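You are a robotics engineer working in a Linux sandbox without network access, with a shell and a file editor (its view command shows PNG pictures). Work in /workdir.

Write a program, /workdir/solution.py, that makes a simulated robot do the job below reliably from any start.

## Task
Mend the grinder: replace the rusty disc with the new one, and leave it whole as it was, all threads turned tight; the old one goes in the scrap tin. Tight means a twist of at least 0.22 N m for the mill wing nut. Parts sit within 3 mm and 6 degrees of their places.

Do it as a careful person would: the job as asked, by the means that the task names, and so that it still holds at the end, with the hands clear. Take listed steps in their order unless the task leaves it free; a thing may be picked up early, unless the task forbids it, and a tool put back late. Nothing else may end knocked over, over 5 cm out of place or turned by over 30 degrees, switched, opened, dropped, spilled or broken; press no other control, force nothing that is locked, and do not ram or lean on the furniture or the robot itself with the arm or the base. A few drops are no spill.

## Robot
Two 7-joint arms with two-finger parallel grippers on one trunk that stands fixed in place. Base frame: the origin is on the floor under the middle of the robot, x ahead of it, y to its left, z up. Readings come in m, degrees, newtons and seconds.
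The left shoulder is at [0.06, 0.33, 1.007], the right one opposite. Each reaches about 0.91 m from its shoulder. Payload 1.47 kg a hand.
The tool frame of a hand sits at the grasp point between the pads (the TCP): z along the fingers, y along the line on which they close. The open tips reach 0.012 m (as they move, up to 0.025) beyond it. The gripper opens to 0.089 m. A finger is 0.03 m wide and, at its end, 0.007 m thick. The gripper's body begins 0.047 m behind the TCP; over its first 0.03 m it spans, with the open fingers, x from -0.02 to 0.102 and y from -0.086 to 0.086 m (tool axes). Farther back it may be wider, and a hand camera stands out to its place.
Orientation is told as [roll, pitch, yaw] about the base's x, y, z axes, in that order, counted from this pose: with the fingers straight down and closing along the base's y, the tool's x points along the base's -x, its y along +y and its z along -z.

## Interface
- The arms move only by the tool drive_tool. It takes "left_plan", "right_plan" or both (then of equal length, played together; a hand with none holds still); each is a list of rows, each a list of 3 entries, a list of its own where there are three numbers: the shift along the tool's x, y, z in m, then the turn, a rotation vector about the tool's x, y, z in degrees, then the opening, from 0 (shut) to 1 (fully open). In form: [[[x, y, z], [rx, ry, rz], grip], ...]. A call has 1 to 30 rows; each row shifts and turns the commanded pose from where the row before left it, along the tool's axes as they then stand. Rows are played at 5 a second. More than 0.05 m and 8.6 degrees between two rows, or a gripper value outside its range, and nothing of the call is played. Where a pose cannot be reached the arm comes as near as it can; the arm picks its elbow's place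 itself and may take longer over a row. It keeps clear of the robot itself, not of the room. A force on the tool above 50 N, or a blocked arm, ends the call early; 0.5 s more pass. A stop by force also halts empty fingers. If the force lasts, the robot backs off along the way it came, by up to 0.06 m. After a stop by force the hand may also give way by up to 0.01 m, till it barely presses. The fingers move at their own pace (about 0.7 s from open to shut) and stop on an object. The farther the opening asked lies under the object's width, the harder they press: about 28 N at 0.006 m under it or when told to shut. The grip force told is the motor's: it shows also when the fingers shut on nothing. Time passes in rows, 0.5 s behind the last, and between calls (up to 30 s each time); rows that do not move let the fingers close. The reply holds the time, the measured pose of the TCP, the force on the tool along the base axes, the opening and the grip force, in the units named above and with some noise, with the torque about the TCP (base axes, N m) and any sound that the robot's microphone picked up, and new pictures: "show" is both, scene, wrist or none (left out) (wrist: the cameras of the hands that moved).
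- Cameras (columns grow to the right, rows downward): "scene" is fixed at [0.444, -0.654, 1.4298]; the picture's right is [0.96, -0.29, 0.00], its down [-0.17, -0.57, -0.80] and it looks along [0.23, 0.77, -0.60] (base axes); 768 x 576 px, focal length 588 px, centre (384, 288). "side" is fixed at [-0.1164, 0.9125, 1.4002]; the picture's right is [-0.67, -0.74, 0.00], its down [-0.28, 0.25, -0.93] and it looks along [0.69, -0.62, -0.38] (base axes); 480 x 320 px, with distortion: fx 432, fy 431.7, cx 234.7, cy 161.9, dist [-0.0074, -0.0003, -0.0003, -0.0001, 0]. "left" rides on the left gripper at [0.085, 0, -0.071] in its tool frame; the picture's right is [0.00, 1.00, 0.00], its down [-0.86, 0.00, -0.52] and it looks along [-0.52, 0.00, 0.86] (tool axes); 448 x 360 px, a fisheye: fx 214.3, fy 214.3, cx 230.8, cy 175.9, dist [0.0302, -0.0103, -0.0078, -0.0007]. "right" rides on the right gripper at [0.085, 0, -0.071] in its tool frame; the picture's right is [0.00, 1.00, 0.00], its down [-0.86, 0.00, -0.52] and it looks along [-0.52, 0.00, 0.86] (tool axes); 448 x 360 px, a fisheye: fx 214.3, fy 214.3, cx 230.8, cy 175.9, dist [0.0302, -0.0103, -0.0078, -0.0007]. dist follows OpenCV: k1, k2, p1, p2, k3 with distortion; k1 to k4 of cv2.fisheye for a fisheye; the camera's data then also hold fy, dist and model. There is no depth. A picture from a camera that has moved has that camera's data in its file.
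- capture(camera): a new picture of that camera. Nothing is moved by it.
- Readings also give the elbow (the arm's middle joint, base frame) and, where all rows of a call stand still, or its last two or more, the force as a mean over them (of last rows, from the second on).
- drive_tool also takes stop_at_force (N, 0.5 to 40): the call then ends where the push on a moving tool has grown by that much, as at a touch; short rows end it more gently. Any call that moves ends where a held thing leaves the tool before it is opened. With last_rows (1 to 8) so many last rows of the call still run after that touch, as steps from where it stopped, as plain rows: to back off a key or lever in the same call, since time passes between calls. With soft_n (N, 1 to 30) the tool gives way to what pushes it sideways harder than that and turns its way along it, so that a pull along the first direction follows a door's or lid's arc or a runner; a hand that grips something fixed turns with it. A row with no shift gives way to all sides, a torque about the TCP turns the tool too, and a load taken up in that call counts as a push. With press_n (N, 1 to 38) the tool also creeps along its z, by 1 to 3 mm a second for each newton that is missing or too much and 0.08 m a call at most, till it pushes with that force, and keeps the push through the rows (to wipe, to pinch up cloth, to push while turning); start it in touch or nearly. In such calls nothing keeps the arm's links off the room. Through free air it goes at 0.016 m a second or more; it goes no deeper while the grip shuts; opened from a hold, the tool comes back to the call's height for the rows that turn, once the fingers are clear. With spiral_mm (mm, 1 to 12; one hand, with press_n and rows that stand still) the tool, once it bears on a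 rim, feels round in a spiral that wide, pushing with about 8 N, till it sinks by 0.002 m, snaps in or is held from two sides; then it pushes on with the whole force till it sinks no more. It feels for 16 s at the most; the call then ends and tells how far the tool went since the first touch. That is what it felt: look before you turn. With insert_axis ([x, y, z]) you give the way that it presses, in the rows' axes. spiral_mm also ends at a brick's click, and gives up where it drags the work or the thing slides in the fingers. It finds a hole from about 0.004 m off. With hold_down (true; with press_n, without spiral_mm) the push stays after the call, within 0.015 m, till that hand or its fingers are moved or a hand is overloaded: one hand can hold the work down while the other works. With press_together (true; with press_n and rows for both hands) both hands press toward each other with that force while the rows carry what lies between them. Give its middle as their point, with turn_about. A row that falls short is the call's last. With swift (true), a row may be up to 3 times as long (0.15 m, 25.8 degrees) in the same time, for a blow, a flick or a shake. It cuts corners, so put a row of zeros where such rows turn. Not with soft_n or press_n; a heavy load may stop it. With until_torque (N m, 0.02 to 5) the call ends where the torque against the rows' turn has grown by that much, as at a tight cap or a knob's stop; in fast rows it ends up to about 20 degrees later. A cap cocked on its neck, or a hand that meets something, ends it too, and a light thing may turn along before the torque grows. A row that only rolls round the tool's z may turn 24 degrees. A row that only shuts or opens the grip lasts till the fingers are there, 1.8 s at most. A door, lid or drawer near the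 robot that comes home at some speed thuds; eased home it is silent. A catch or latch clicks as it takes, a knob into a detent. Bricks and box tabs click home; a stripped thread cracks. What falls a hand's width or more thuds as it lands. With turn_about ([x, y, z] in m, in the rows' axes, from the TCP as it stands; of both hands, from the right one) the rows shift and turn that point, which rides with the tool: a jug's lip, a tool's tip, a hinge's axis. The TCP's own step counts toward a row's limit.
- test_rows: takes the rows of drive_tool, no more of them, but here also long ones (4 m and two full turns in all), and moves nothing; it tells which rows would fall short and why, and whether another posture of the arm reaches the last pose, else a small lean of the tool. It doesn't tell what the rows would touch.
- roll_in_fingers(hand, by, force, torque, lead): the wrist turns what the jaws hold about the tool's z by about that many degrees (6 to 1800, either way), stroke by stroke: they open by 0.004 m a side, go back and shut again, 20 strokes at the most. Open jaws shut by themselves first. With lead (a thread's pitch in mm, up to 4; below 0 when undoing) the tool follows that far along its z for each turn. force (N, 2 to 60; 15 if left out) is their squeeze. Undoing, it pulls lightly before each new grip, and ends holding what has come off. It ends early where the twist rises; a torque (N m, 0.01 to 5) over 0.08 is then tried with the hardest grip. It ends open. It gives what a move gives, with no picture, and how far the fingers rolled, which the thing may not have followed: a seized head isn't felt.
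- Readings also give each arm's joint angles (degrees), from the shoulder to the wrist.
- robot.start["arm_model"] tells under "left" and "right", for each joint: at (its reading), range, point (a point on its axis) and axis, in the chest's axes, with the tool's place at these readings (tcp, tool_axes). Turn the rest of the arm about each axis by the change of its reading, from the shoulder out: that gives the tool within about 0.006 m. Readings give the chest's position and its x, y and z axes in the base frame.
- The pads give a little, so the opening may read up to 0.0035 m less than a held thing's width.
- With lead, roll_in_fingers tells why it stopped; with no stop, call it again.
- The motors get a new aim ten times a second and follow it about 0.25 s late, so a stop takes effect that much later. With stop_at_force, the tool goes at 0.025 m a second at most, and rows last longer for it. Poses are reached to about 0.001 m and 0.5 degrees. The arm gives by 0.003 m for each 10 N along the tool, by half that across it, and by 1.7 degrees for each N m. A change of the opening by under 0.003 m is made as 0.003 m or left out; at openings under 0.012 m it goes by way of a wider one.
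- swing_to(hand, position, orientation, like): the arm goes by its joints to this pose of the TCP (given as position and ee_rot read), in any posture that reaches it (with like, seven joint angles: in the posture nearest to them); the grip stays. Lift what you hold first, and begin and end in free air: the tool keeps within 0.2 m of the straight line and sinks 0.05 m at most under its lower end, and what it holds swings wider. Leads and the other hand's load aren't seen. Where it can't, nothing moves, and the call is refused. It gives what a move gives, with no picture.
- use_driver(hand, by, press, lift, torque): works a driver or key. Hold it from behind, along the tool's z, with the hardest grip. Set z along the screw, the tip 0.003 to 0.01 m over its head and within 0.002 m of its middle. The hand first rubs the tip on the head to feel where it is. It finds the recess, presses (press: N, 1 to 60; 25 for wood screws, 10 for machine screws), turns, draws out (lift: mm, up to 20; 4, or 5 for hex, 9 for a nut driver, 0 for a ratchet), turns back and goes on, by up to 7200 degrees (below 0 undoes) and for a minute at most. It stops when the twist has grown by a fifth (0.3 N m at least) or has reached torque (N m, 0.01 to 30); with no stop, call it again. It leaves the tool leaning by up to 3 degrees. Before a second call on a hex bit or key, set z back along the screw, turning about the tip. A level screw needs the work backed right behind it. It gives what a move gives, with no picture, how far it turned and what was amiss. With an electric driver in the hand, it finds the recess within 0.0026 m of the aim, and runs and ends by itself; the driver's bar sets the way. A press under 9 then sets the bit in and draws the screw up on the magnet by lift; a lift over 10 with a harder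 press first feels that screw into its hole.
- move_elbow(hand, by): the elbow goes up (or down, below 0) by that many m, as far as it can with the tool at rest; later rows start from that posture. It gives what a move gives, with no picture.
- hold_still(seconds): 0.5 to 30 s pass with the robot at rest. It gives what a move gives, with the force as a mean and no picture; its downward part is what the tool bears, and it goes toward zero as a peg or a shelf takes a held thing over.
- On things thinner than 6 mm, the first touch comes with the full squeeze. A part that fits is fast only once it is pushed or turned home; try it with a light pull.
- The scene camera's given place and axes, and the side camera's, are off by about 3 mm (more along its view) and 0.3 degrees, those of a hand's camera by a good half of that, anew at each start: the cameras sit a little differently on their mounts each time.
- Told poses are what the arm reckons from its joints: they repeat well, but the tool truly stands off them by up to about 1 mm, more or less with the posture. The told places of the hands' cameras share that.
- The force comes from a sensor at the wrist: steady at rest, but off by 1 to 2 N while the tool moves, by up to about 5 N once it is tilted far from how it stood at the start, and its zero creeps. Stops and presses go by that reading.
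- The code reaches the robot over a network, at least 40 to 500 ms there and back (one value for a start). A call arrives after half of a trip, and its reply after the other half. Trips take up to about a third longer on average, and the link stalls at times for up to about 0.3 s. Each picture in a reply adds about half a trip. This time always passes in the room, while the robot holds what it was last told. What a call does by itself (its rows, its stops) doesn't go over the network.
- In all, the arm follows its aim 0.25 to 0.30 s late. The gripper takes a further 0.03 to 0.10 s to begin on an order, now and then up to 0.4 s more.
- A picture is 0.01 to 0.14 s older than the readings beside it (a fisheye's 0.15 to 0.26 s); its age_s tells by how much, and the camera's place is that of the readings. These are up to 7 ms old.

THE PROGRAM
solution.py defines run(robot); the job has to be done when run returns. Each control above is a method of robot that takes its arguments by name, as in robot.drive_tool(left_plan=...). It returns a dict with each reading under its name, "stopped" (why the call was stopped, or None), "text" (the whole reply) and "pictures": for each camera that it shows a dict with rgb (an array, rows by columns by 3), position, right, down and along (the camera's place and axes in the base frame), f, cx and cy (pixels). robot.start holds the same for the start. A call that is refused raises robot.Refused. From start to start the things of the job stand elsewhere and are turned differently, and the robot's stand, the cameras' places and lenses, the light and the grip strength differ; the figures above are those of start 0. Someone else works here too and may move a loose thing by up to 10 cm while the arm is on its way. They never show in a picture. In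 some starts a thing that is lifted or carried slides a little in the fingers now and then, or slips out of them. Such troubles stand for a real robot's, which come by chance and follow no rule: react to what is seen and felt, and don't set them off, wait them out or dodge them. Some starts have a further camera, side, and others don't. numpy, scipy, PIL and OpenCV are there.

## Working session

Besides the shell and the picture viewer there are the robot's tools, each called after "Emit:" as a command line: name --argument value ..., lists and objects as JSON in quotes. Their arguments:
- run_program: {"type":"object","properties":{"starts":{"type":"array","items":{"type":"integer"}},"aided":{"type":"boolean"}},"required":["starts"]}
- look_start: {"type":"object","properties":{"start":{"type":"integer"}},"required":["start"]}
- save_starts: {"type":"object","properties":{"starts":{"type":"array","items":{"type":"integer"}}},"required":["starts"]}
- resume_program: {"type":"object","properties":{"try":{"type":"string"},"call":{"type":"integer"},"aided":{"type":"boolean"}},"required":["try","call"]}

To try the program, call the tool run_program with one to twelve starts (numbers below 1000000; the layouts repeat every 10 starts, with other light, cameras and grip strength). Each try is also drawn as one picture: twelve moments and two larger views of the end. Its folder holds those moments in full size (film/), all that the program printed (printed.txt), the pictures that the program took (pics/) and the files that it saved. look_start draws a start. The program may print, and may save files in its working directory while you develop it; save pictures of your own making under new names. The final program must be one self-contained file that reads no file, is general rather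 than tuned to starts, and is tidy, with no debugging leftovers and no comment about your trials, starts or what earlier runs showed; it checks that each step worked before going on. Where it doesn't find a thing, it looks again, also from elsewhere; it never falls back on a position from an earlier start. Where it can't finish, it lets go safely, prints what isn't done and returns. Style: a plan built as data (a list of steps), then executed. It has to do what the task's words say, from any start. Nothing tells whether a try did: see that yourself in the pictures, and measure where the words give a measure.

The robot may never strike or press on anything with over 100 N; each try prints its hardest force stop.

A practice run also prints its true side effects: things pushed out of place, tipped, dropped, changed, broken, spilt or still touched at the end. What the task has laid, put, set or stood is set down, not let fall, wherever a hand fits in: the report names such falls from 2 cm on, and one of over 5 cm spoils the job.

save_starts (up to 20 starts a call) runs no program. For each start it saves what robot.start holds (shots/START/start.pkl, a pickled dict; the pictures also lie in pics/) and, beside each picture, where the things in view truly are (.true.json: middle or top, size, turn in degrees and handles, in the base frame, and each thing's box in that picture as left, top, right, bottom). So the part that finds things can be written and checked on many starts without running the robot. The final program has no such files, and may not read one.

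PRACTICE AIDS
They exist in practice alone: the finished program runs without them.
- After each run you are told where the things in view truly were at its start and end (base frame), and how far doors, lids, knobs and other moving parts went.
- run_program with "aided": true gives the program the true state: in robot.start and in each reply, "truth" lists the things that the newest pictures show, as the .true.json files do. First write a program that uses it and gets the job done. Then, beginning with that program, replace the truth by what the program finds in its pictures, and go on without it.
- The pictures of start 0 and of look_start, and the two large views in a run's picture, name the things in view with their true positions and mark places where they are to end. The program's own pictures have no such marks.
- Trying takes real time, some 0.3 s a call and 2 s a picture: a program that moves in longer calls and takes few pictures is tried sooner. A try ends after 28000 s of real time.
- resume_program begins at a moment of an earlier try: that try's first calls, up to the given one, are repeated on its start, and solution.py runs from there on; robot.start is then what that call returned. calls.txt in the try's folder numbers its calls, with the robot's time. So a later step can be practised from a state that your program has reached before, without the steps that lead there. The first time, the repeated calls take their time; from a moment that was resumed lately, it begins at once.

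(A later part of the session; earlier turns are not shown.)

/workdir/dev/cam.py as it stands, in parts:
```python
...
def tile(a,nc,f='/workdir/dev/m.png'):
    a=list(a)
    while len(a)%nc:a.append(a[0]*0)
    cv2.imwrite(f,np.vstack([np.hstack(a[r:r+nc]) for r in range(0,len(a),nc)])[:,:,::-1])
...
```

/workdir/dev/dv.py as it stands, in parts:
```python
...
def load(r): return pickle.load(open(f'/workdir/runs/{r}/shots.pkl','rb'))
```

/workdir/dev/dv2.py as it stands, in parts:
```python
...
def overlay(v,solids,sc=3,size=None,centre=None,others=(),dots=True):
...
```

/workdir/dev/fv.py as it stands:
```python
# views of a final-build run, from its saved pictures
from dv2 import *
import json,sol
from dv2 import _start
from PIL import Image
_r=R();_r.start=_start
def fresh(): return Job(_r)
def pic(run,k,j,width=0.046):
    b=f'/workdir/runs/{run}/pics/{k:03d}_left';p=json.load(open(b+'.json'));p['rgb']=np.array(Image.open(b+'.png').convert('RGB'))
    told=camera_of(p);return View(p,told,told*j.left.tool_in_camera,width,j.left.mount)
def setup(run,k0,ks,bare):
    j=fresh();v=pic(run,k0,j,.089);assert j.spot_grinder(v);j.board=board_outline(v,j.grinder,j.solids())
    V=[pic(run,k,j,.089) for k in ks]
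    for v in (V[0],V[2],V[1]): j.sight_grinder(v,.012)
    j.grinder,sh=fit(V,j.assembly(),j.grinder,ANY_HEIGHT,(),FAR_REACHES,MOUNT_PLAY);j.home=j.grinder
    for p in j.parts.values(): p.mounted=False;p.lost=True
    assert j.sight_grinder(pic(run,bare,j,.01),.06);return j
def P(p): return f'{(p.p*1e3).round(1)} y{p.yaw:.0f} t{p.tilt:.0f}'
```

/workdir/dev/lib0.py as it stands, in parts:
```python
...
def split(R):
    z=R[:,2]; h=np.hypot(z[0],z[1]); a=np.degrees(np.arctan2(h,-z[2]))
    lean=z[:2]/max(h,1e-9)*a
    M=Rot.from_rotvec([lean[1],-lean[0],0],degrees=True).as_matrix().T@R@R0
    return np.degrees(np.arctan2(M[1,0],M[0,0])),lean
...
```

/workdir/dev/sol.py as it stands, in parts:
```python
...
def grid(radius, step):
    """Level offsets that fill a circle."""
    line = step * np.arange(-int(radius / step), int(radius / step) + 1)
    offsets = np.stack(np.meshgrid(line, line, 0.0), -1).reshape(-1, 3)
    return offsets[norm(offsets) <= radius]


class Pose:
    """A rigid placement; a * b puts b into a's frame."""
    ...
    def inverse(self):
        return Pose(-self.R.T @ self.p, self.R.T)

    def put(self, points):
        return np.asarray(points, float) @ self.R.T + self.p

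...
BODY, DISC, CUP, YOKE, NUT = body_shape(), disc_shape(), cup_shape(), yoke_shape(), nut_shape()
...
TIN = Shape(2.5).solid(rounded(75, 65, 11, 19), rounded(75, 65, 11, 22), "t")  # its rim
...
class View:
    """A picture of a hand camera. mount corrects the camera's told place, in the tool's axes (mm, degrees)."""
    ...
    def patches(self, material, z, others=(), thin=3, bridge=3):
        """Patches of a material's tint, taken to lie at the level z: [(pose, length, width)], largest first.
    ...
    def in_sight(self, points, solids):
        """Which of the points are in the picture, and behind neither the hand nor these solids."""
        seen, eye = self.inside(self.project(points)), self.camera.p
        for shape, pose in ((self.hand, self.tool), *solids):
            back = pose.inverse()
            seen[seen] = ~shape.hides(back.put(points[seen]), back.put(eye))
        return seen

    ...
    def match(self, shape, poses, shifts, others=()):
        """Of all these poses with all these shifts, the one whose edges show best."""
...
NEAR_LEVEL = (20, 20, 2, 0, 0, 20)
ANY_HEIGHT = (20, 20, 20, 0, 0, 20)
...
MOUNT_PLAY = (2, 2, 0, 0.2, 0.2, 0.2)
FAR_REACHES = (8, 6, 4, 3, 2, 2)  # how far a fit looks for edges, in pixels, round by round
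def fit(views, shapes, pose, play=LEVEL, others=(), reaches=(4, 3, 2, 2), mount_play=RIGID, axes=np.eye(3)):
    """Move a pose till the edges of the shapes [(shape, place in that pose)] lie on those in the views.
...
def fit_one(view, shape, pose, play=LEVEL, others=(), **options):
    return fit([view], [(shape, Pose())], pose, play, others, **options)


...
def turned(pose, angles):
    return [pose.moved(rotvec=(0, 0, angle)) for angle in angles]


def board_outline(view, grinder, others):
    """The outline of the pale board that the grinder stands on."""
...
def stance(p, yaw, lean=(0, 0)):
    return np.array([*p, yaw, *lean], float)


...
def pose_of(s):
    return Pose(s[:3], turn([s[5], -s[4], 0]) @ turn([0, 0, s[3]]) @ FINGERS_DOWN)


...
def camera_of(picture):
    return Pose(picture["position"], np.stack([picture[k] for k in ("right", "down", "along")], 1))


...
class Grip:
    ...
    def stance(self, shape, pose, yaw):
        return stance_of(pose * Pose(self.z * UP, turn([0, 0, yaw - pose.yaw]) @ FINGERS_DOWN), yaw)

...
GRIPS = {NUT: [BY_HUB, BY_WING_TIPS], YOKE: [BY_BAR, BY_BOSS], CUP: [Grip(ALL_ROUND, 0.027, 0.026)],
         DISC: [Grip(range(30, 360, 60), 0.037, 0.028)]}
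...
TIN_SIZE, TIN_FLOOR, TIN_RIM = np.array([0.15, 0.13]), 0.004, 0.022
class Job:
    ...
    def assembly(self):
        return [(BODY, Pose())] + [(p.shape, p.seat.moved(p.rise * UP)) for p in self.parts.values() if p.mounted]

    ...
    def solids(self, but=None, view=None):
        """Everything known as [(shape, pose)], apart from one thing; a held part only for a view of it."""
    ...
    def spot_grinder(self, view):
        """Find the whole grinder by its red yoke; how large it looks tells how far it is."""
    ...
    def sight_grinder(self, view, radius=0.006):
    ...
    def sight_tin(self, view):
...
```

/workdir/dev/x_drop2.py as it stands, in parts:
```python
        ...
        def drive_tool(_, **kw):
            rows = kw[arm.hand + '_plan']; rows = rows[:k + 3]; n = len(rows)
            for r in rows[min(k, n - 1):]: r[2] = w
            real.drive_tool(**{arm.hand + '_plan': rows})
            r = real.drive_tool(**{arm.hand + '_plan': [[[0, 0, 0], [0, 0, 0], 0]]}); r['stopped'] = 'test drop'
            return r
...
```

View /workdir/runs/056_start163/film.png

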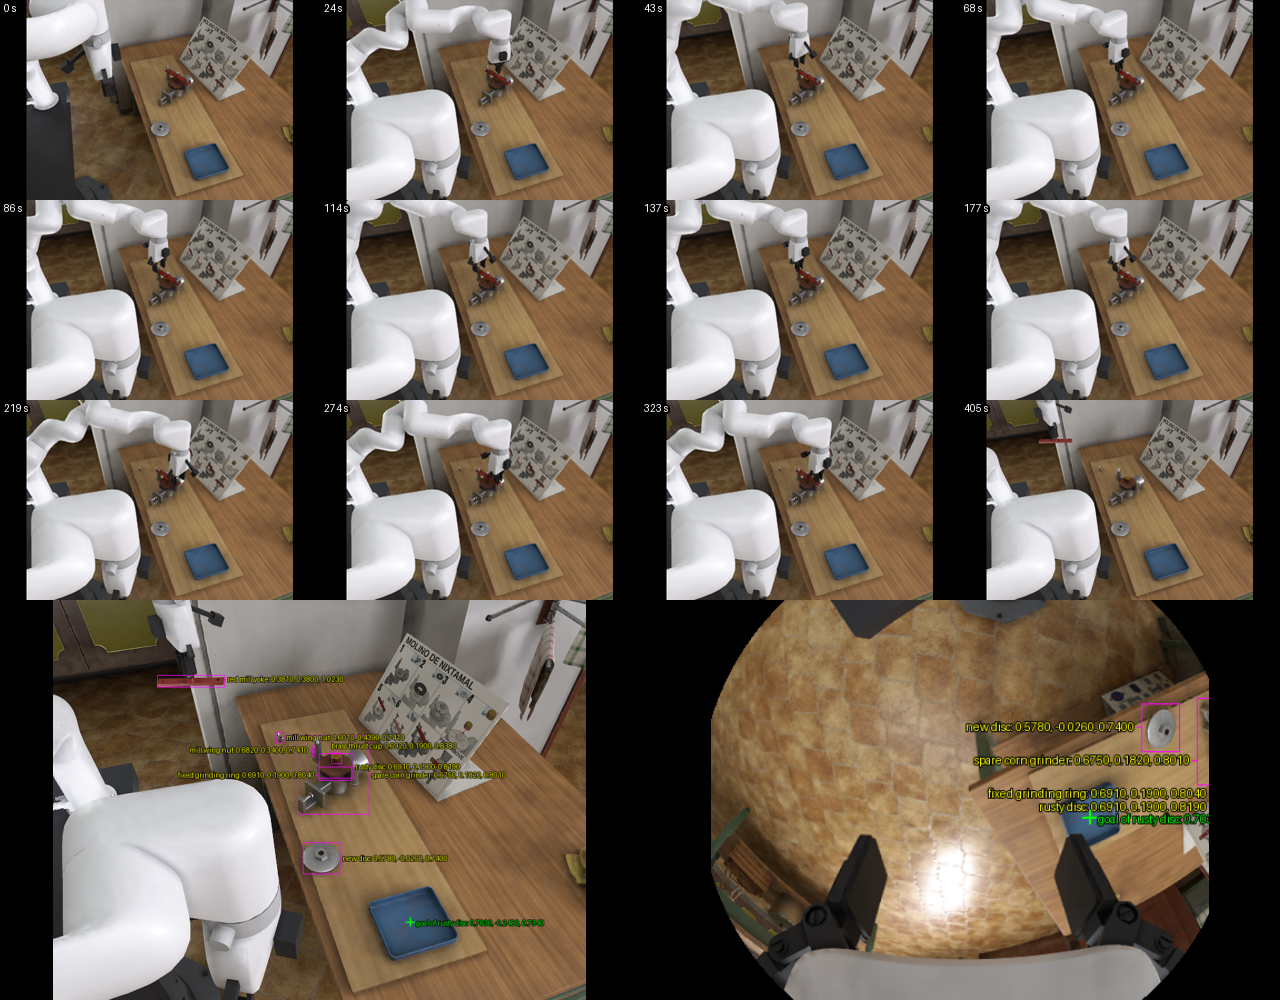

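View /workdir/runs/056_start164/film.png

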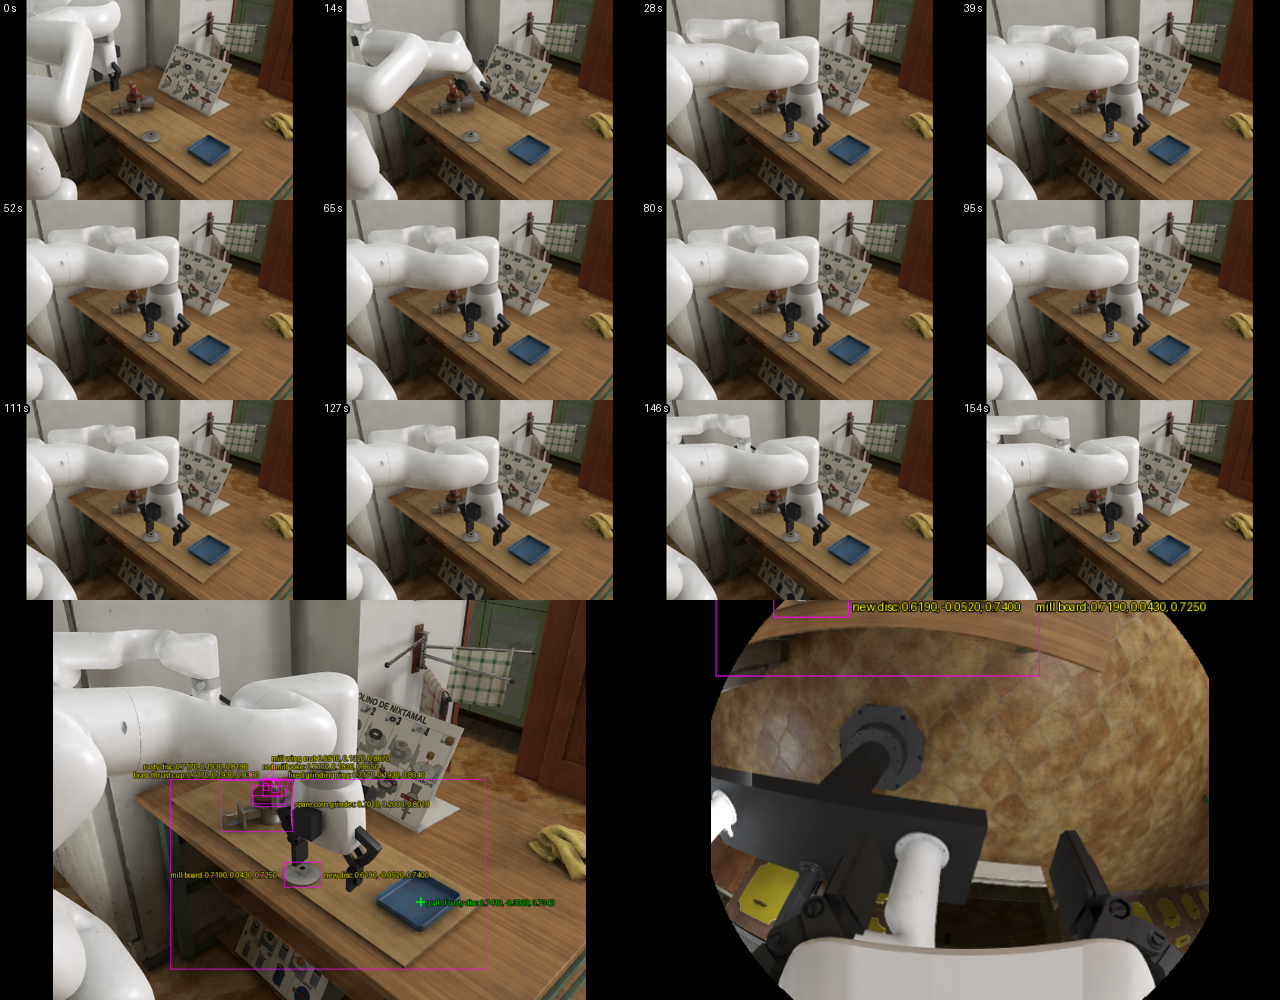

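```bash
cd /workdir; cp solution.py dev/final_v10.py; tail -48 runs/056_start163/calls.txt | tr '\n' ';'; head -5 runs/056_start163/calls.txt; cat dev/res.py; cat dev/dv2.py; cat > solution.py <<'EOF'
def run(robot):
    print(robot.start["text"][:2500])
    r = robot.drive_tool(left_plan=[[[0, 0, 0], [0, 0, 0], 0]] * 3)
    print(r["text"][:1500])
    r = robot.drive_tool(left_plan=[[[0, 0, 0.01], [0, 0, 0], 0]] * 3)
    print(r["text"][:1500])
EOF
```

```text
146 299.8 s drive_tool;147 301.6 s drive_tool;148 303.0 s drive_tool;149 305.8 s drive_tool;150 307.2 s drive_tool;151 310.6 s drive_tool;152 312.0 s drive_tool;153 314.2 s drive_tool;154 317.0 s drive_tool;155 318.4 s drive_tool;156 321.1 s drive_tool;157 322.9 s drive_tool;158 324.4 s drive_tool;159 328.8 s drive_tool;160 329.0 s capture;161 330.9 s drive_tool;162 333.4 s drive_tool;163 334.6 s drive_tool;164 335.8 s drive_tool;165 336.1 s capture;166 343.1 s drive_tool;167 343.4 s capture;168 344.9 s drive_tool;169 347.1 s drive_tool;170 348.6 s drive_tool;171 351.0 s drive_tool;172 356.5 s drive_tool;173 356.8 s capture;174 358.3 s drive_tool;175 359.5 s drive_tool;176 364.4 s drive_tool;177 364.7 s capture;178 366.2 s drive_tool;179 367.5 s drive_tool;180 375.0 s drive_tool;181 376.0 s drive_tool;182 376.2 s capture;183 377.7 s drive_tool;184 378.9 s drive_tool;185 386.6 s drive_tool;186 387.0 s capture;187 388.5 s drive_tool;188 389.8 s drive_tool;189 396.4 s drive_tool;190 396.7 s capture;191 398.2 s drive_tool;192 399.4 s drive_tool;193 405.1 s drive_tool;1 2.7 s drive_tool
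2 6.7 s drive_tool
3 7.0 s capture
4 11.7 s drive_tool
5 12.0 s capture
# res.py RUN:CALL[:NSTEPS] ... [-e "stmts on s"]
import sys,pickle
args=sys.argv[1:];stm=[]
if '-e' in args: i=args.index('-e');stm=args[i+1:];args=args[:i]
S=[]
for a in args:
    run,call,*n=a.split(':');s=pickle.load(open(f'/workdir/runs/{run}/state_{call}.pkl','rb'));s['n']=int(n[0]) if n else 99
    for kv in stm: exec(kv)
    S.append(s);print(run,s['step'],s['ok'])
open('/workdir/dev/x_res.py','w').write(f"""
_STATES = _pk.loads({pickle.dumps(S)!r})
_run3 = run
def run(robot):
    global _RESUME, PLAN
    _RESUME = min(_STATES, key=lambda s: sum(norm(s['arms'][h]['aim'][:3] - robot.start[h + '_position']) for h in ('left', 'right')))
    PLAN = PLAN[_RESUME['step']:][:_RESUME['n']]
    _run3(robot)
""")
from sol import *
import pickle,sys
from cam import tile,gam
np.set_printoptions(suppress=True,linewidth=200,precision=2)
SH=dict(B=BODY,D=DISC,C=CUP,Y=YOKE,N=NUT,T=TIN,L=LYING_NUT,U=UPTURNED_NUT)
_c={}
def recs(run):
    if run not in _c: _c[run]=pickle.load(open(f'/workdir/runs/{run}/views.pkl','rb'))
    return _c[run]
def view_of(d): return View(d['picture'],Pose(*d['told']),Pose(*d['tool']),d['width'],d['mount'].copy())
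def _dec(j, v): return (Pose(v[1], v[2]) if v[0] == 'Pose' else j.parts[v[1]]) if isinstance(v, tuple) and v and isinstance(v[0], str) else v
class R: Refused=Exception
_start=pickle.load(open('/workdir/shots/0/start.pkl','rb'))
def job_of(s,view=None,hand='left'):
    r=R();r.start=_start;j=Job(r)
    for o, d in [(j, s['job'])] + [(j.parts[n], d) for n, d in s['parts'].items()] + [(getattr(j, n), d) for n, d in s['arms'].items()]:
        for k, v in d.items(): setattr(o, k, _dec(j, v))
    for a in j.arms: a.tool=pose_of(a.aim);a.now=a.aim.copy()
    if view: getattr(j,hand).tool=view.tool
    return j
def scene(run,k):
    d=recs(run)[k];v=view_of(d);return d,v,job_of(d['state'],v,d['hand'])
def overlay(v,solids,sc=3,size=None,centre=None,others=(),dots=True):
    im=cv2.resize(gam(v.picture['rgb'],.75),None,fx=sc,fy=sc,interpolation=cv2.INTER_CUBIC)
    for k,(s,at) in enumerate(solids if dots else []):
        i,n=v.edges(s,at,[*solids[:k],*solids[k+1:],*others])
        if not len(i): continue
        px=v.project(at.put(s.edges[i,:3]));g,st=v.nearest_edge(px,n,2);ok=(norm(g-px)<1)&(st>5)
        for q,o in zip(px,ok): cv2.circle(im,(int((q[0]+.5)*sc*4-2),int((q[1]+.5)*sc*4-2)),4,(0,255,0) if o else (255,0,255),-1,cv2.LINE_AA,2)
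    if size:
        c=v.project(solids[0][1].put(solids[0][0].points)).mean(0) if centre is None else np.array(centre)
        im=cv2.getRectSubPix(im,(int(size[0]),int(size[1])),tuple(map(float,c*sc)))
    return im
def show(items,nc=3,sc=5,size=(400,400),fi=0,dots=True):
    ims=[]
    for run,k in items:
        d=recs(run)[k];v=view_of(d);f=d['fits'][fi]
        im=overlay(v,[(SH[f[0]],Pose(f[2],f[3]))],sc,size,dots=dots);cv2.putText(im,f'{run[-2:]}:{k} {f[4]:.2f}',(5,20),0,.6,(255,255,0),2);ims.append(im)
    tile(ims,nc)
```

Emit:
resume_program --try "056_start164" --call 77 --aided true

```text
start 164: the program ran to its end; ended at 148 s after 2 calls; force stops 0; side effects: fridge door is still touched; mill nut0 is still touched; picture: runs/057_start164/film.png
truly, at the start (base frame, m): spare corn grinder middle [0.701, 0.199, 0.801], turned -114.0 degrees; fixed grinding ring middle [0.718, 0.192, 0.804], turned -114.0 degrees; new disc middle [0.619, -0.052, 0.74], turned -179.0 degrees; brass thrust cup middle [0.718, 0.192, 0.838], turned -114.0 degrees; red mill yoke middle [0.718, 0.192, 0.865], turned -114.0 degrees; mill wing nut middle [0.744, 0.253, 0.867], turned -114.0 degrees; mill wing nut middle [0.691, 0.132, 0.867], turned -114.0 degrees; rusty disc middle [0.718, 0.192, 0.819], turned -114.0 degrees; scrap tin top [0.741, -0.302, 0.734], turned -90.0 degrees
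truly, at the end (base frame, m): spare corn grinder middle [0.701, 0.2, 0.801], turned -113.0 degrees; fixed grinding ring middle [0.717, 0.193, 0.804], turned -113.0 degrees; new disc middle [0.619, -0.052, 0.74], turned -179.0 degrees; brass thrust cup middle [0.717, 0.193, 0.838], turned -113.0 degrees; red mill yoke middle [0.717, 0.193, 0.865], turned -113.0 degrees; mill wing nut middle [0.69, 0.393, 0.885], turned -69.0 degrees; mill wing nut middle [0.691, 0.132, 0.867], turned -113.0 degrees; rusty disc middle [0.717, 0.193, 0.819], turned -113.0 degrees; scrap tin top [0.741, -0.302, 0.734], turned -90.0 degrees; mill board middle [0.719, 0.043, 0.725], turned -90.0 degrees; holed lolly plate middle [0.797, 0.263, 0.542], turned -90.0 degrees
8.1]
left_elbow: [0.2721, 0.481, 1.1519]
right_position: [0.3804, -0.3798, 1.0602]
right_ee_rot: [0.2, -0.1, -169.9]
right_wrist_force: [-0.1, 0.0, -0.2]
right_wrist_torque: [0.0, 0.0, 0.0]
right_width: 0.0888
right_grip_force: 0.0
right_joint angles: [-3.8, -30.4, -3.7, 129.7, -2.1, 80.6, -16.7]
right_elbow: [-0.043, -0.3269, 1.2861]
left joints allow a turn about the tool's z of: [150.0, -220.0]
the left forearm leant on something, up to 37 N
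chest position: [0.0001, -0.0002, 1.007]
chest axes: [[1.0, 0.0001, 0.0], [-0.0001, 1.0, 0.0002], [0.0, -0.0002, 1.0]]
stops so far: 1
stopped in row 14 (left hand): the arm was blocked (forearm on something outside); the commanded pose is now the measured one
t: 147.0
left_position: [0.6899, 0.3996, 0.9258]
left_ee_rot: [-0.1, -0.2, 132.0]
left_wrist_force: [0.3, 0.8, -0.5]
left_mean force: [0.29, 0.79, -0.64]
left_wrist_torque: [-0.12, 0.03, 0.0]
left_width: 0.016
left_grip_force: 27.6
left_joint angles: [133.7, -57.6, -106.9, 72.1, -54.2, 86.1, -28.5]
left_elbow: [0.273, 0.48, 1.1511]
right_position: [0.3804, -0.3797, 1.0602]
right_ee_rot: [0.2, -0.1, -170.0]
right_wrist_force: [-0.1, 0.2, -0.2]
right_mean force: [-0.15, 0.12, -0.16]
right_wrist_torque: [-0.04, 0.01, 0.0]
right_width: 0.0888
right_grip_force: 0.1
right_joint angles: [-3.8, -30.4, -3.7, 129.7, -2.1, 80.6, -16.7]
right_elbow: [-0.043, -0.3269, 1.2861]
left joints allow a turn about the tool's z of: [150.0, -220.0]
the left forearm leant on something, up to 7 N
chest position: [0.0002, -0.0, 1.007]
chest axes: [[1.0, 0.0, 0.0], [0.0, 1.0, 0.0], [0.0, 0.0, 1.0]]
stops so far: 1
t: 148.2
left_position: [0.69, 0.3924, 0.9015]
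left_ee_rot: [-0.5, -0.1, 131.4]
left_wrist_force: [0.2, 0.7, -0.6]
left_wrist_torque: [-0.1, 0.02, 0.01]
left_width: 0.016
left_grip_force: 28.2
left_joint angles: [133.0, -58.9, -107.7, 75.4, -55.7, 82.9, -27.3]
left_elbow: [0.273, 0.4848, 1.1451]
right_position: [0.38, -0.381, 1.0597]
right_ee_rot: [0.1, 0.0, -169.9]
right_wrist_force: [-0.1, 0.4, 0.0]
right_wrist_torque: [-0.08, -0.01, 0.0]
right_width: 0.0888
right_grip_force: 0.0
right_joint angles: [-3.8, -30.3, -3.7, 129.7, -2.1, 80.6, -16.7]
right_elbow: [-0.043, -0.3269, 1.2861]
left joints allow a turn about the tool's z of: [150.0, -220.0]
the left forearm leant on something, up to 40 N
chest position: [-0.0004, -0.0015, 1.007]
chest axes: [[1.0, 0.0, 0.0005], [0.0, 1.0, 0.0015], [-0.0005, -0.0015, 1.0]]
hardest press of base, trunk or arm so far: 35 N
stops so far: 1
```

```bash
cd /workdir; cat > solution.py <<'EOF'
def short(r):
    return "\n".join(l for l in r["text"].split("\n") if not l.startswith(("right", "chest")))
def run(robot):
    print(short(robot.start))
    print([(t["name"], t.get("centre"), t.get("yaw"), t.get("tilt")) for t in robot.capture(camera="left")["truth"]])
    for k in range(3):
        r = robot.drive_tool(left_plan=[[[0, 0, 0.004], [0, 0, 0], 0]] * 8, stop_at_force=2.5)
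        print(short(r))
EOF
cd dev; python - <<'EOF'
from PIL import Image
import numpy as np, cv2
from cam import tile
ims=[np.array(Image.open(f'/workdir/runs/056_start163/pics/{k:03d}_left.png').convert('RGB')) for k in (203,209,214,219,224,228)]
ims+=[np.array(Image.open(f'/workdir/runs/056_start168/pics/{k:03d}_right.png').convert('RGB')) for k in (472,479,481,483,485,487)]
tile(ims,3)
EOF
grep -ho " j-\?[0-9]* " ../runs/0[2-5]*/log.txt | tr -d ' j' | awk '{a=int(($1+200)/20)*20-200; c[a]++} END{for(k in c) print k,c[k]}' | sort -n; for f in ../runs/0*/log.txt; do n=$(grep -c " j-\?\(1[0-9][0-9]\|[89][0-9]\) " $f); [ $n -gt 0 ] && echo $f $n $(wc -l <$f); done | head -40
```

```text
-160 4
-140 2
-120 2
-60 14
-40 48
-20 849
0 2414
20 1928
40 331
60 8
80 10
100 13
120 11
160 9
../runs/026_start124/log.txt 6 91
../runs/031_start128/log.txt 3 153
../runs/033_start131/log.txt 7 616
../runs/033_start134/log.txt 17 813
../runs/033_start138/log.txt 1 835
../runs/044_start130/log.txt 8 271
../runs/045_start130/log.txt 9 73
```

Emit:
resume_program --try "056_start163" --call 174 --aided true

```text
start 163: the program ran to its end; ended at 363 s after 4 calls; force stops 0; side effects: mill yoke is still touched; picture: runs/058_start163/film.png
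truly, at the start (base frame, m): spare corn grinder middle [0.723, 0.168, 0.801], turned -64.0 degrees; fixed grinding ring middle [0.738, 0.176, 0.804], turned -64.0 degrees; new disc middle [0.578, -0.026, 0.74], turned 106.0 degrees; brass thrust cup middle [0.738, 0.176, 0.838], turned -64.0 degrees; red mill yoke middle [0.738, 0.176, 0.865], turned -64.0 degrees; mill wing nut middle [0.709, 0.235, 0.867], turned -64.0 degrees; mill wing nut middle [0.768, 0.117, 0.867], turned -64.0 degrees; rusty disc middle [0.738, 0.176, 0.819], turned -64.0 degrees; scrap tin top [0.703, -0.248, 0.734], turned -92.0 degrees
truly, at the end (base frame, m): spare corn grinder middle [0.675, 0.182, 0.801], turned -63.0 degrees; fixed grinding ring middle [0.691, 0.19, 0.804], turned -63.0 degrees; new disc middle [0.578, -0.026, 0.74], turned 106.0 degrees; brass thrust cup middle [0.692, 0.19, 0.838], turned -63.0 degrees; red mill yoke middle [0.683, 0.419, 0.747], turned 11.0 degrees; mill wing nut middle [0.601, 0.439, 0.741], turned -78.0 degrees; mill wing nut middle [0.682, 0.34, 0.741], turned 92.0 degrees; rusty disc middle [0.691, 0.19, 0.819], turned -63.0 degrees; scrap tin top [0.703, -0.248, 0.734], turned -92.0 degrees; mill board middle [0.692, 0.097, 0.725], turned -92.0 degrees; corn mill leaflet middle [1.002, 0.281, 0.853], turned -81.0 degrees
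t: 358.3
left_position: [0.6825, 0.4187, 0.7814]
left_ee_rot: [0.2, 0.0, -142.1]
left_wrist_force: [-3.2, -0.6, 8.0]
left_wrist_torque: [0.08, -0.05, 0.09]
left_width: 0.0181
left_grip_force: 28.0
left_joint angles: [5.6, 44.7, -17.9, 85.8, 16.1, 52.0, 20.4]
left_elbow: [0.3019, 0.323, 1.18]
left joints allow a turn about the tool's z of: [230.0, -170.0]
[('spare corn grinder', [0.675, 0.182, 0.801], -63.0, 0), ('fixed grinding ring', [0.691, 0.19, 0.804], -63.0, 0), ('new disc', [0.578, -0.026, 0.74], 106.0, 0), ('brass thrust cup', [0.692, 0.19, 0.838], -63.0, 0), ('red mill yoke', [0.683, 0.42, 0.747], 12.0, 0), ('mill wing nut', [0.601, 0.439, 0.741], -78.0, 0), ('mill wing nut', [0.682, 0.34, 0.741], 92.0, 0), ('rusty disc', [0.691, 0.19, 0.819], -63.0, 0), ('scrap tin', None, -92.0, None), ('mill board', [0.692, 0.097, 0.725], -92.0, 0), ('corn mill leaflet', [1.002, 0.281, 0.853], -81.0, 0)]
t: 359.9
left_position: [0.682, 0.4185, 0.7811]
left_ee_rot: [0.2, 0.0, -142.1]
left_wrist_force: [0.1, 0.2, -0.1]
left_wrist_torque: [0.02, 0.0, 0.01]
left_width: 0.0181
left_grip_force: 28.2
left_joint angles: [5.6, 44.6, -17.9, 86.1, 16.1, 51.9, 20.5]
left_elbow: [0.302, 0.3231, 1.1809]
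left joints allow a turn about the tool's z of: [230.0, -170.0]
stopped in row 2 (left hand): the force on the tool changed by as much as was asked; the commanded pose now lies on the row's line, as far along as the tool got
t: 361.2
left_position: [0.6821, 0.4184, 0.7811]
left_ee_rot: [0.2, -0.1, -142.1]
left_wrist_force: [-0.1, -0.2, 0.3]
left_wrist_torque: [0.03, -0.02, 0.0]
left_width: 0.0181
left_grip_force: 28.6
left_joint angles: [5.5, 44.6, -17.8, 86.0, 16.1, 51.9, 20.5]
left_elbow: [0.302, 0.3231, 1.1809]
left joints allow a turn about the tool's z of: [230.0, -170.0]
stopped in row 2 (left hand): the force on the tool changed by as much as was asked; the commanded pose now lies on the row's line, as far along as the tool got
t: 362.5
left_position: [0.6817, 0.4184, 0.7813]
left_ee_rot: [0.2, -0.1, -142.1]
left_wrist_force: [0.1, -0.3, 0.2]
left_wrist_torque: [0.06, -0.02, 0.01]
left_width: 0.0181
left_grip_force: 28.5
left_joint angles: [5.5, 44.5, -17.8, 86.1, 16.0, 51.9, 20.5]
left_elbow: [0.302, 0.3231, 1.1809]
left joints allow a turn about the tool's z of: [230.0, -170.0]
stopped in row 2 (left hand): the force on the tool changed by as much as was asked; the commanded pose now lies on the row's line, as far along as the tool got
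```

View /workdir/dev/m.png

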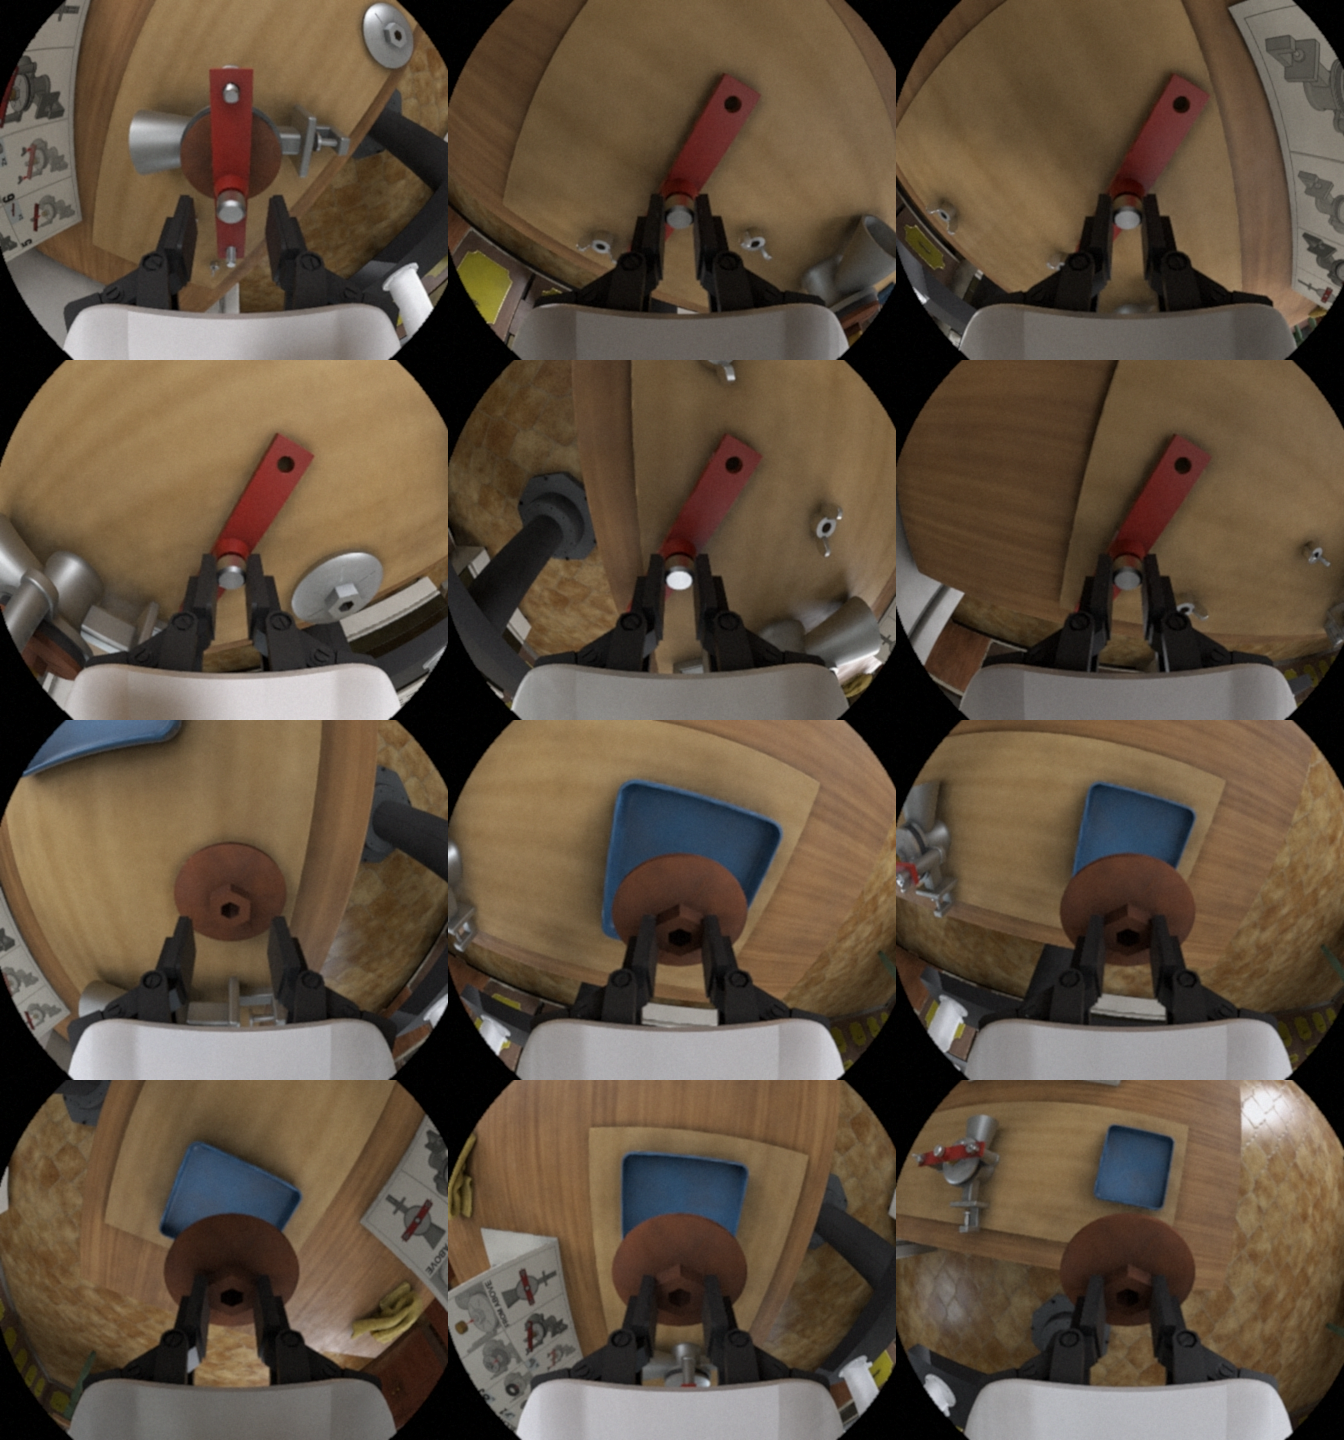

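```bash
cd /workdir; cp dev/final_v10.py solution.py; cat dev/cam.py | head -40; for f in 026_start124 031_start128 033_start131 033_start134 044_start130; do echo == $f; grep -n " j-\?\(1[0-9][0-9]\|[6-9][0-9]\) " runs/$f/log.txt | head -4 | cut -c1-200; done; python - <<'EOF'
import pickle,glob
for d in sorted(glob.glob('/workdir/shots/*/start.pkl'),key=lambda s:int(s.split('/')[-2]))[:40]:
    s=pickle.load(open(d,'rb'));print(d.split('/')[-2],s['left_joint angles'],s['left_position'],'|',s['right_joint angles'])
EOF
```

```text
import numpy as np,cv2,pickle
def project(pic,P):
    d=np.asarray(P,float)-pic['position']
    x,y,z=d@pic['right'],d@pic['down'],d@pic['along']
    k=pic.get('dist');fy=pic.get('fy',pic['f'])
    if pic.get('model')=='fisheye':
        r=np.hypot(x,y)+1e-12;t=np.arctan2(r,z);t2=t*t
        s=t*(1+t2*(k[0]+t2*(k[1]+t2*(k[2]+t2*k[3]))))/r
        u,v=x*s,y*s
    else:
        u,v=x/z,y/z
        if k is not None:
            r2=u*u+v*v;s=1+r2*(k[0]+r2*(k[1]+r2*k[4]))
            u,v=u*s+2*k[2]*u*v+k[3]*(r2+2*u*u),v*s+k[2]*(r2+2*v*v)+2*k[3]*u*v
    return np.stack([pic['cx']+pic['f']*u,pic['cy']+fy*v],-1)
def rect(pic,c,z,half,res,yaw=0,halfy=None):
    a=np.arange(-half,half+res/2,res);b=a if halfy is None else np.arange(-halfy,halfy+res/2,res)
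    X,Y=np.meshgrid(a,-b);cs,sn=np.cos(np.radians(yaw)),np.sin(np.radians(yaw))
    P=np.stack([c[0]+cs*X-sn*Y,c[1]+sn*X+cs*Y,X*0+z],-1)
    uv=project(pic,P).astype(np.float32)
    return cv2.remap(pic['rgb'],uv[...,0],uv[...,1],cv2.INTER_CUBIC)
def grid(im,res,step=.005):
    im=im.copy();h,w=im.shape[:2];n=step/res
    for i in range(-40,41):
        for j in range(-40,41):
            x,y=int(round(w//2+i*n)),int(round(h//2+j*n))
            if 0<=x<w and 0<=y<h: cv2.circle(im,(x,y),2 if i==j==0 else 1,(0,255,0),-1)
    return im
def tile(a,nc,f='/workdir/dev/m.png'):
    a=list(a)
    while len(a)%nc:a.append(a[0]*0)
    cv2.imwrite(f,np.vstack([np.hstack(a[r:r+nc]) for r in range(0,len(a),nc)])[:,:,::-1])
def gam(im,g=.7): return (255*(im/255.)**g).astype(np.uint8)
== 026_start124
40:23 546s l play<go<travel n30 [580.2 338.2 908.9] y150 e[0.4 -0.1 -0.0][0.1 0.1 0.2] F[0.0 -1.1 -1.3] T0.15 w26.0 j86  lean[59 -34] J[86 -70 -92 150 21 -23 -94]
41:24 548s l play<go<travel n9 [580.5 337.9 770.8] y150 e[0.7 -0.4 0.0][0.2 0.0 0.2] F[-0.1 -1.1 -0.6] T0.15 w26.0 j91  lean[59 -34] J[91 -92 -112 144 7 -28 -108]
42:25 549s l play<go<set_down n2 [580.0 338.7 767.7] y150 e[0.2 0.4 -0.1][0.2 0.0 0.2] F[0.4 -0.6 -1.2] T0.06 w26.0 j90  lean[59 -34] J[90 -92 -113 144 6 -28 -108]
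43:26 551s l play<feel<set_down n8 [580.3 337.8 753.3] y150 e[0.5 -0.5 15.5][0.2 0.0 0.2] F[0.4 -0.9 -0.5] T0.11 w26.0 j91 stopped in row 6 (left hand): the force on the tool changed by as much as was
== 031_start128
28:9 724s l play<go<travel n14 [560.0 160.2 1029.6] y170 e[0.0 0.2 -0.4][-0.0 -0.1 -0.1] F[0.5 0.0 0.6] T0.01 w18.1 j126 
35:11 727s l play<go<travel n10 [559.7 379.5 1030.3] y170 e[-0.3 -0.5 0.3][-0.0 -0.1 -0.0] F[0.3 0.0 0.6] T0.00 w18.1 j128 
42:13 732s l play<go<travel n15 [561.2 -20.5 1029.9] y170 e[1.2 -0.5 -0.1][-0.0 -0.2 0.0] F[0.7 -0.2 0.7] T0.03 w18.1 j100 
== 033_start131
581:232 443s l play<go<travel n9 [560.1 379.6 1029.9] y170 e[0.1 -0.4 -0.1][0.1 -0.2 0.2] F[-0.2 1.0 -1.1] T-0.03 w45.9 j-123 
591:234 448s l play<go<travel n15 [560.4 -19.8 1029.7] y170 e[0.4 0.2 -0.3][0.2 -0.2 0.2] F[-0.2 0.7 -1.0] T-0.02 w45.9 j-108 
607:236 453s l play<go<travel n15 [729.8 263.2 878.4] y185 e[0.8 -0.4 -0.2][-0.0 0.0 -0.1] F[-1.1 -0.1 -0.4] T0.01 w45.9 j-153 
611:238 454s l play<go<reach_for n2 [727.3 264.0 872.0] y185 e[-0.1 -0.6 0.4][-0.3 0.0 -0.1] F[-0.4 0.1 0.0] T0.00 w45.9 j-152 
== 033_start134
420:258 552s l play<go<travel n14 [559.9 159.7 1029.9] y170 e[-0.1 -0.3 -0.1][-0.2 -0.2 0.0] F[0.4 0.2 -0.7] T-0.02 w17.9 j126 
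435:260 556s l play<go<travel n10 [559.6 380.5 1029.5] y170 e[-0.4 0.5 -0.5][-0.2 0.2 0.1] F[0.5 0.3 -0.5] T-0.02 w17.9 j128 
450:262 563s l play<go<travel n15 [560.8 -20.1 1029.3] y170 e[0.8 -0.1 -0.7][-0.0 0.2 0.2] F[0.2 0.3 -0.7] T-0.03 w17.9 j101 
467:264 568s l play<go<let_go n2 [560.7 -19.8 1061.3] y170 e[0.4 0.2 -0.4][-0.0 0.1 0.0] F[0.5 0.2 -0.9] T-0.03 w17.9 j101 
== 044_start130
11:8 406s l play<go<run n17 [419.8 20.0 1061.7] y180 e[-0.2 -0.0 1.7][0.4 0.6 -0.3] F[0.4 6.5 -3.0] T-0.07 w24.0 j108  lean[1 -90] J[108 -81 -78 149 25 12 -10]
15:12 417s l play<jaws<run n1 [419.5 20.2 1062.2] y180 e[-0.4 0.2 1.5][-0.4 -0.6 -0.2] F[0.9 6.3 -1.3] T-0.13 w88.8 j108  lean[-0 -90] J[108 -80 -78 149 25 13 -10]
16:13 418s l play<go<run n3 [419.3 80.6 1060.0] y180 e[0.0 0.6 0.5][-0.2 -0.2 -0.2] F[0.8 6.4 -1.1] T-0.10 w88.8 j95  lean[-0 -90] J[95 -80 -79 150 22 24 -8]
248:55 550s r play<go<travel n18 [689.4 -48.4 814.8] y-99 e[0.7 0.1 0.6][-0.1 0.1 0.2] F[0.1 -0.9 0.2] T0.03 w41.6 j168 
0 [67.2, -43.2, -34.3, 115.3, -23.2, 101.6, -144.1] [0.3614, 0.2894, 1.1414] | [39.0, -12.5, -1.1, 104.5, -0.4, 88.0, -141.9]
1 [73.9, -40.8, -41.5, 123.4, -25.7, 89.4, -139.6] [0.39, 0.2493, 1.0747] | [38.5, -11.7, 0.3, 110.0, 0.1, 81.7, -141.2]
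2 [56.1, -43.8, -30.1, 121.9, -20.4, 97.1, -149.3] [0.3509, 0.3014, 1.1185] | [31.5, 10.5, 10.1, 83.2, -1.9, 86.4, -138.5]
3 [63.6, -30.9, -24.2, 113.8, -12.2, 94.7, -138.4] [0.349, 0.177, 1.1397] | [58.1, -22.2, -19.6, 113.7, -7.3, 87.4, -139.8]
4 [-47.4, -36.3, -1.5, 132.5, -0.9, 83.8, 131.6] [0.2507, 0.5536, 1.0682] | [52.7, -16.1, -13.8, 110.6, -3.8, 85.1, -140.2]
5 [-78.9, -13.5, 58.0, 103.4, 11.5, 83.9, 157.2] [0.4932, 0.4312, 1.0914] | [38.3, -2.5, 4.5, 88.4, 0.2, 94.0, -137.2]
6 [-39.5, -14.0, -11.9, 103.8, -2.9, 89.9, 128.9] [0.2969, 0.653, 1.1334] | [37.5, -10.6, 0.6, 98.0, 0.1, 92.6, -141.9]
7 [78.2, -43.4, -30.4, 114.4, -21.0, 104.0, -130.2] [0.3243, 0.2194, 1.1567] | [24.8, 7.9, 14.3, 80.0, -1.9, 92.3, -141.2]
8 [83.9, -45.4, -43.8, 117.4, -29.9, 97.6, -134.3] [0.3888, 0.2512, 1.1054] | [82.7, -28.5, -47.9, 116.8, -20.9, 83.8, -139.1]
9 [74.2, -48.8, -39.3, 123.0, -28.7, 97.6, -138.2] [0.3671, 0.2823, 1.0959] | [37.9, -6.4, 4.0, 103.9, 0.4, 82.5, -138.2]
10 [50.8, -33.7, -28.7, 128.4, -15.6, 82.4, -151.5] [0.3845, 0.2579, 1.0572] | [43.8, -13.0, -5.4, 104.4, -1.3, 88.7, -141.5]
11 [37.4, -34.2, -19.4, 123.5, -10.8, 89.3, -158.7] [0.3681, 0.2804, 1.1018] | [49.0, -15.8, -10.8, 106.7, -2.9, 88.9, -141.3]
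12 [-58.0, -33.9, 31.9, 113.2, 17.3, 96.3, 151.3] [0.3856, 0.3837, 1.1388] | [43.6, -13.7, 4.2, 98.6, 1.1, 95.1, -132.2]
13 [67.1, -40.3, -38.8, 127.2, -23.8, 86.6, -142.9] [0.3839, 0.2591, 1.0602] | [56.8, -22.4, -19.0, 118.7, -7.2, 82.6, -139.9]
14 [82.0, -45.8, -45.2, 123.5, -30.7, 92.1, -134.3] [0.3906, 0.2479, 1.0703] | [58.8, -26.4, -21.4, 121.3, -9.5, 83.7, -139.4]
15 [-62.7, -40.5, 38.4, 123.5, 23.8, 90.2, 148.5] [0.389, 0.3657, 1.082] | [38.1, -6.4, 3.8, 105.0, 0.4, 81.4, -138.2]
16 [-58.1, -35.0, 44.0, 123.3, 23.6, 84.0, 157.6] [0.4221, 0.3275, 1.0568] | [40.1, -13.8, -2.6, 105.7, -0.8, 88.0, -142.3]
17 [63.7, -49.6, -32.1, 119.7, -24.6, 103.8, -144.7] [0.3375, 0.3164, 1.1341] | [35.1, -9.8, 4.2, 104.2, 0.7, 85.6, -140.9]
18 [68.7, -33.2, -27.8, 117.4, -14.8, 92.6, -135.7] [0.3493, 0.1769, 1.121] | [53.1, -18.0, -14.7, 112.4, -4.5, 85.0, -140.6]
19 [56.4, -40.2, -29.4, 116.2, -18.7, 99.6, -150.2] [0.3568, 0.2944, 1.143] | [44.2, -14.5, 4.0, 103.9, 1.0, 90.5, -131.8]
```

```bash
cd /workdir/dev; cat > t60.py <<'EOF'
from fv import *
run='056_start168'
j=setup(run,4,(6,9,11),256) if 0 else None
j=fresh();v=pic(run,4,j,.089);assert j.spot_grinder(v);j.board=board_outline(v,j.grinder,j.solids())
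V=[pic(run,k,j,.089) for k in (6,9,11)]
for w in (V[0],V[2],V[1]): j.sight_grinder(w,.012)
j.grinder,sh=fit(V,j.assembly(),j.grinder,ANY_HEIGHT,(),FAR_REACHES,MOUNT_PLAY);print(P(j.grinder),sh,j.left.mount)
print(j.sight_tin(v),P(j.tin))
j.grinder=Pose((0.698,0.149,0.7305),yaw=-86)
def rp(k,width=.028):
    b=f'/workdir/runs/{run}/pics/{k:03d}_right';p=json.load(open(b+'.json'));p['rgb']=np.array(Image.open(b+'.png').convert('RGB'))
    told=camera_of(p);return View(p,told,told*j.right.tool_in_camera,width,j.right.mount)
disc=j.parts['rusty disc'];disc.mounted=False;j.parts['new disc'].mounted=True;arm=j.right;arm.load=disc
ims=[]
for k in (479,481,483,485,487,489,491,493,495):
    view=rp(k);arm.tool=view.tool
    arm.held=(pose_of(GRIPS[DISC][0].stance(DISC,Pose(),30))).inverse()
    others=j.solids(view=view)
    for patch,length,_ in view.patches("blue", j.level + TIN_RIM, bridge=15)[:1]:
        seeds = turned(Pose((*patch.p[:2], j.level), yaw=patch.yaw), (-4, 0, 4, 86, 90, 94))
        pose = view.match(TIN, seeds + [j.tin], grid(0.04, 0.003), others)
        pose, share = fit_one(view, TIN, pose, NEAR_LEVEL, others)
        print(k,view.tool.p*1e3,round(length,3),P(pose),round(share,2),view.in_sight(pose.put(TIN.points), others).mean())
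        ims.append(overlay(view,[(TIN,pose)],3,(520,460),others=others))
tile(ims,3)
EOF
python t60.py
```

```text
[725.1 139.2 731.3] y-95 t0 0.8678491131651261 [-0.64  1.26  0.   -0.07 -0.24 -0.02]
True [ 733.9 -168.3  731.3] y179 t0
479 [ 732.84 -168.89  832.04] 0.143 [ 739.3 -171.8  730.5] y178 t0 0.56 0.6891891891891891
481 [ 736.51 -168.23  926.5 ] 0.126 [ 732.3 -170.9  730.2] y178 t0 0.6 0.6283783783783784
483 [ 738.09 -166.5   926.78] 0.145 [ 736.  -166.5  731.3] y178 t0 0.61 0.6756756756756757
485 [ 735.8  -167.04  926.38] 0.145 [ 732.9 -168.   731. ] y178 t0 0.55 0.6418918918918919
487 [ 560.54 -160.93 1030.41] 0.145 [ 733.4 -169.1  728.6] y178 t0 0.92 1.0
489 [ 560.94 -379.89 1029.56] 0.145 [ 732.5 -173.7  731.2] y178 t0 0.94 1.0
491 [ 729.24 -174.81  832.82] 0.143 [ 738.8 -172.   730.5] y178 t0 0.41 0.6891891891891891
493 [ 733.68 -173.99  927.3 ] 0.132 [ 732.8 -170.8  730.1] y178 t0 0.65 0.6621621621621622
495 [ 735.24 -172.03  926.14] 0.145 [ 735.6 -172.6  730.3] y178 t0 0.55 0.6621621621621622
```

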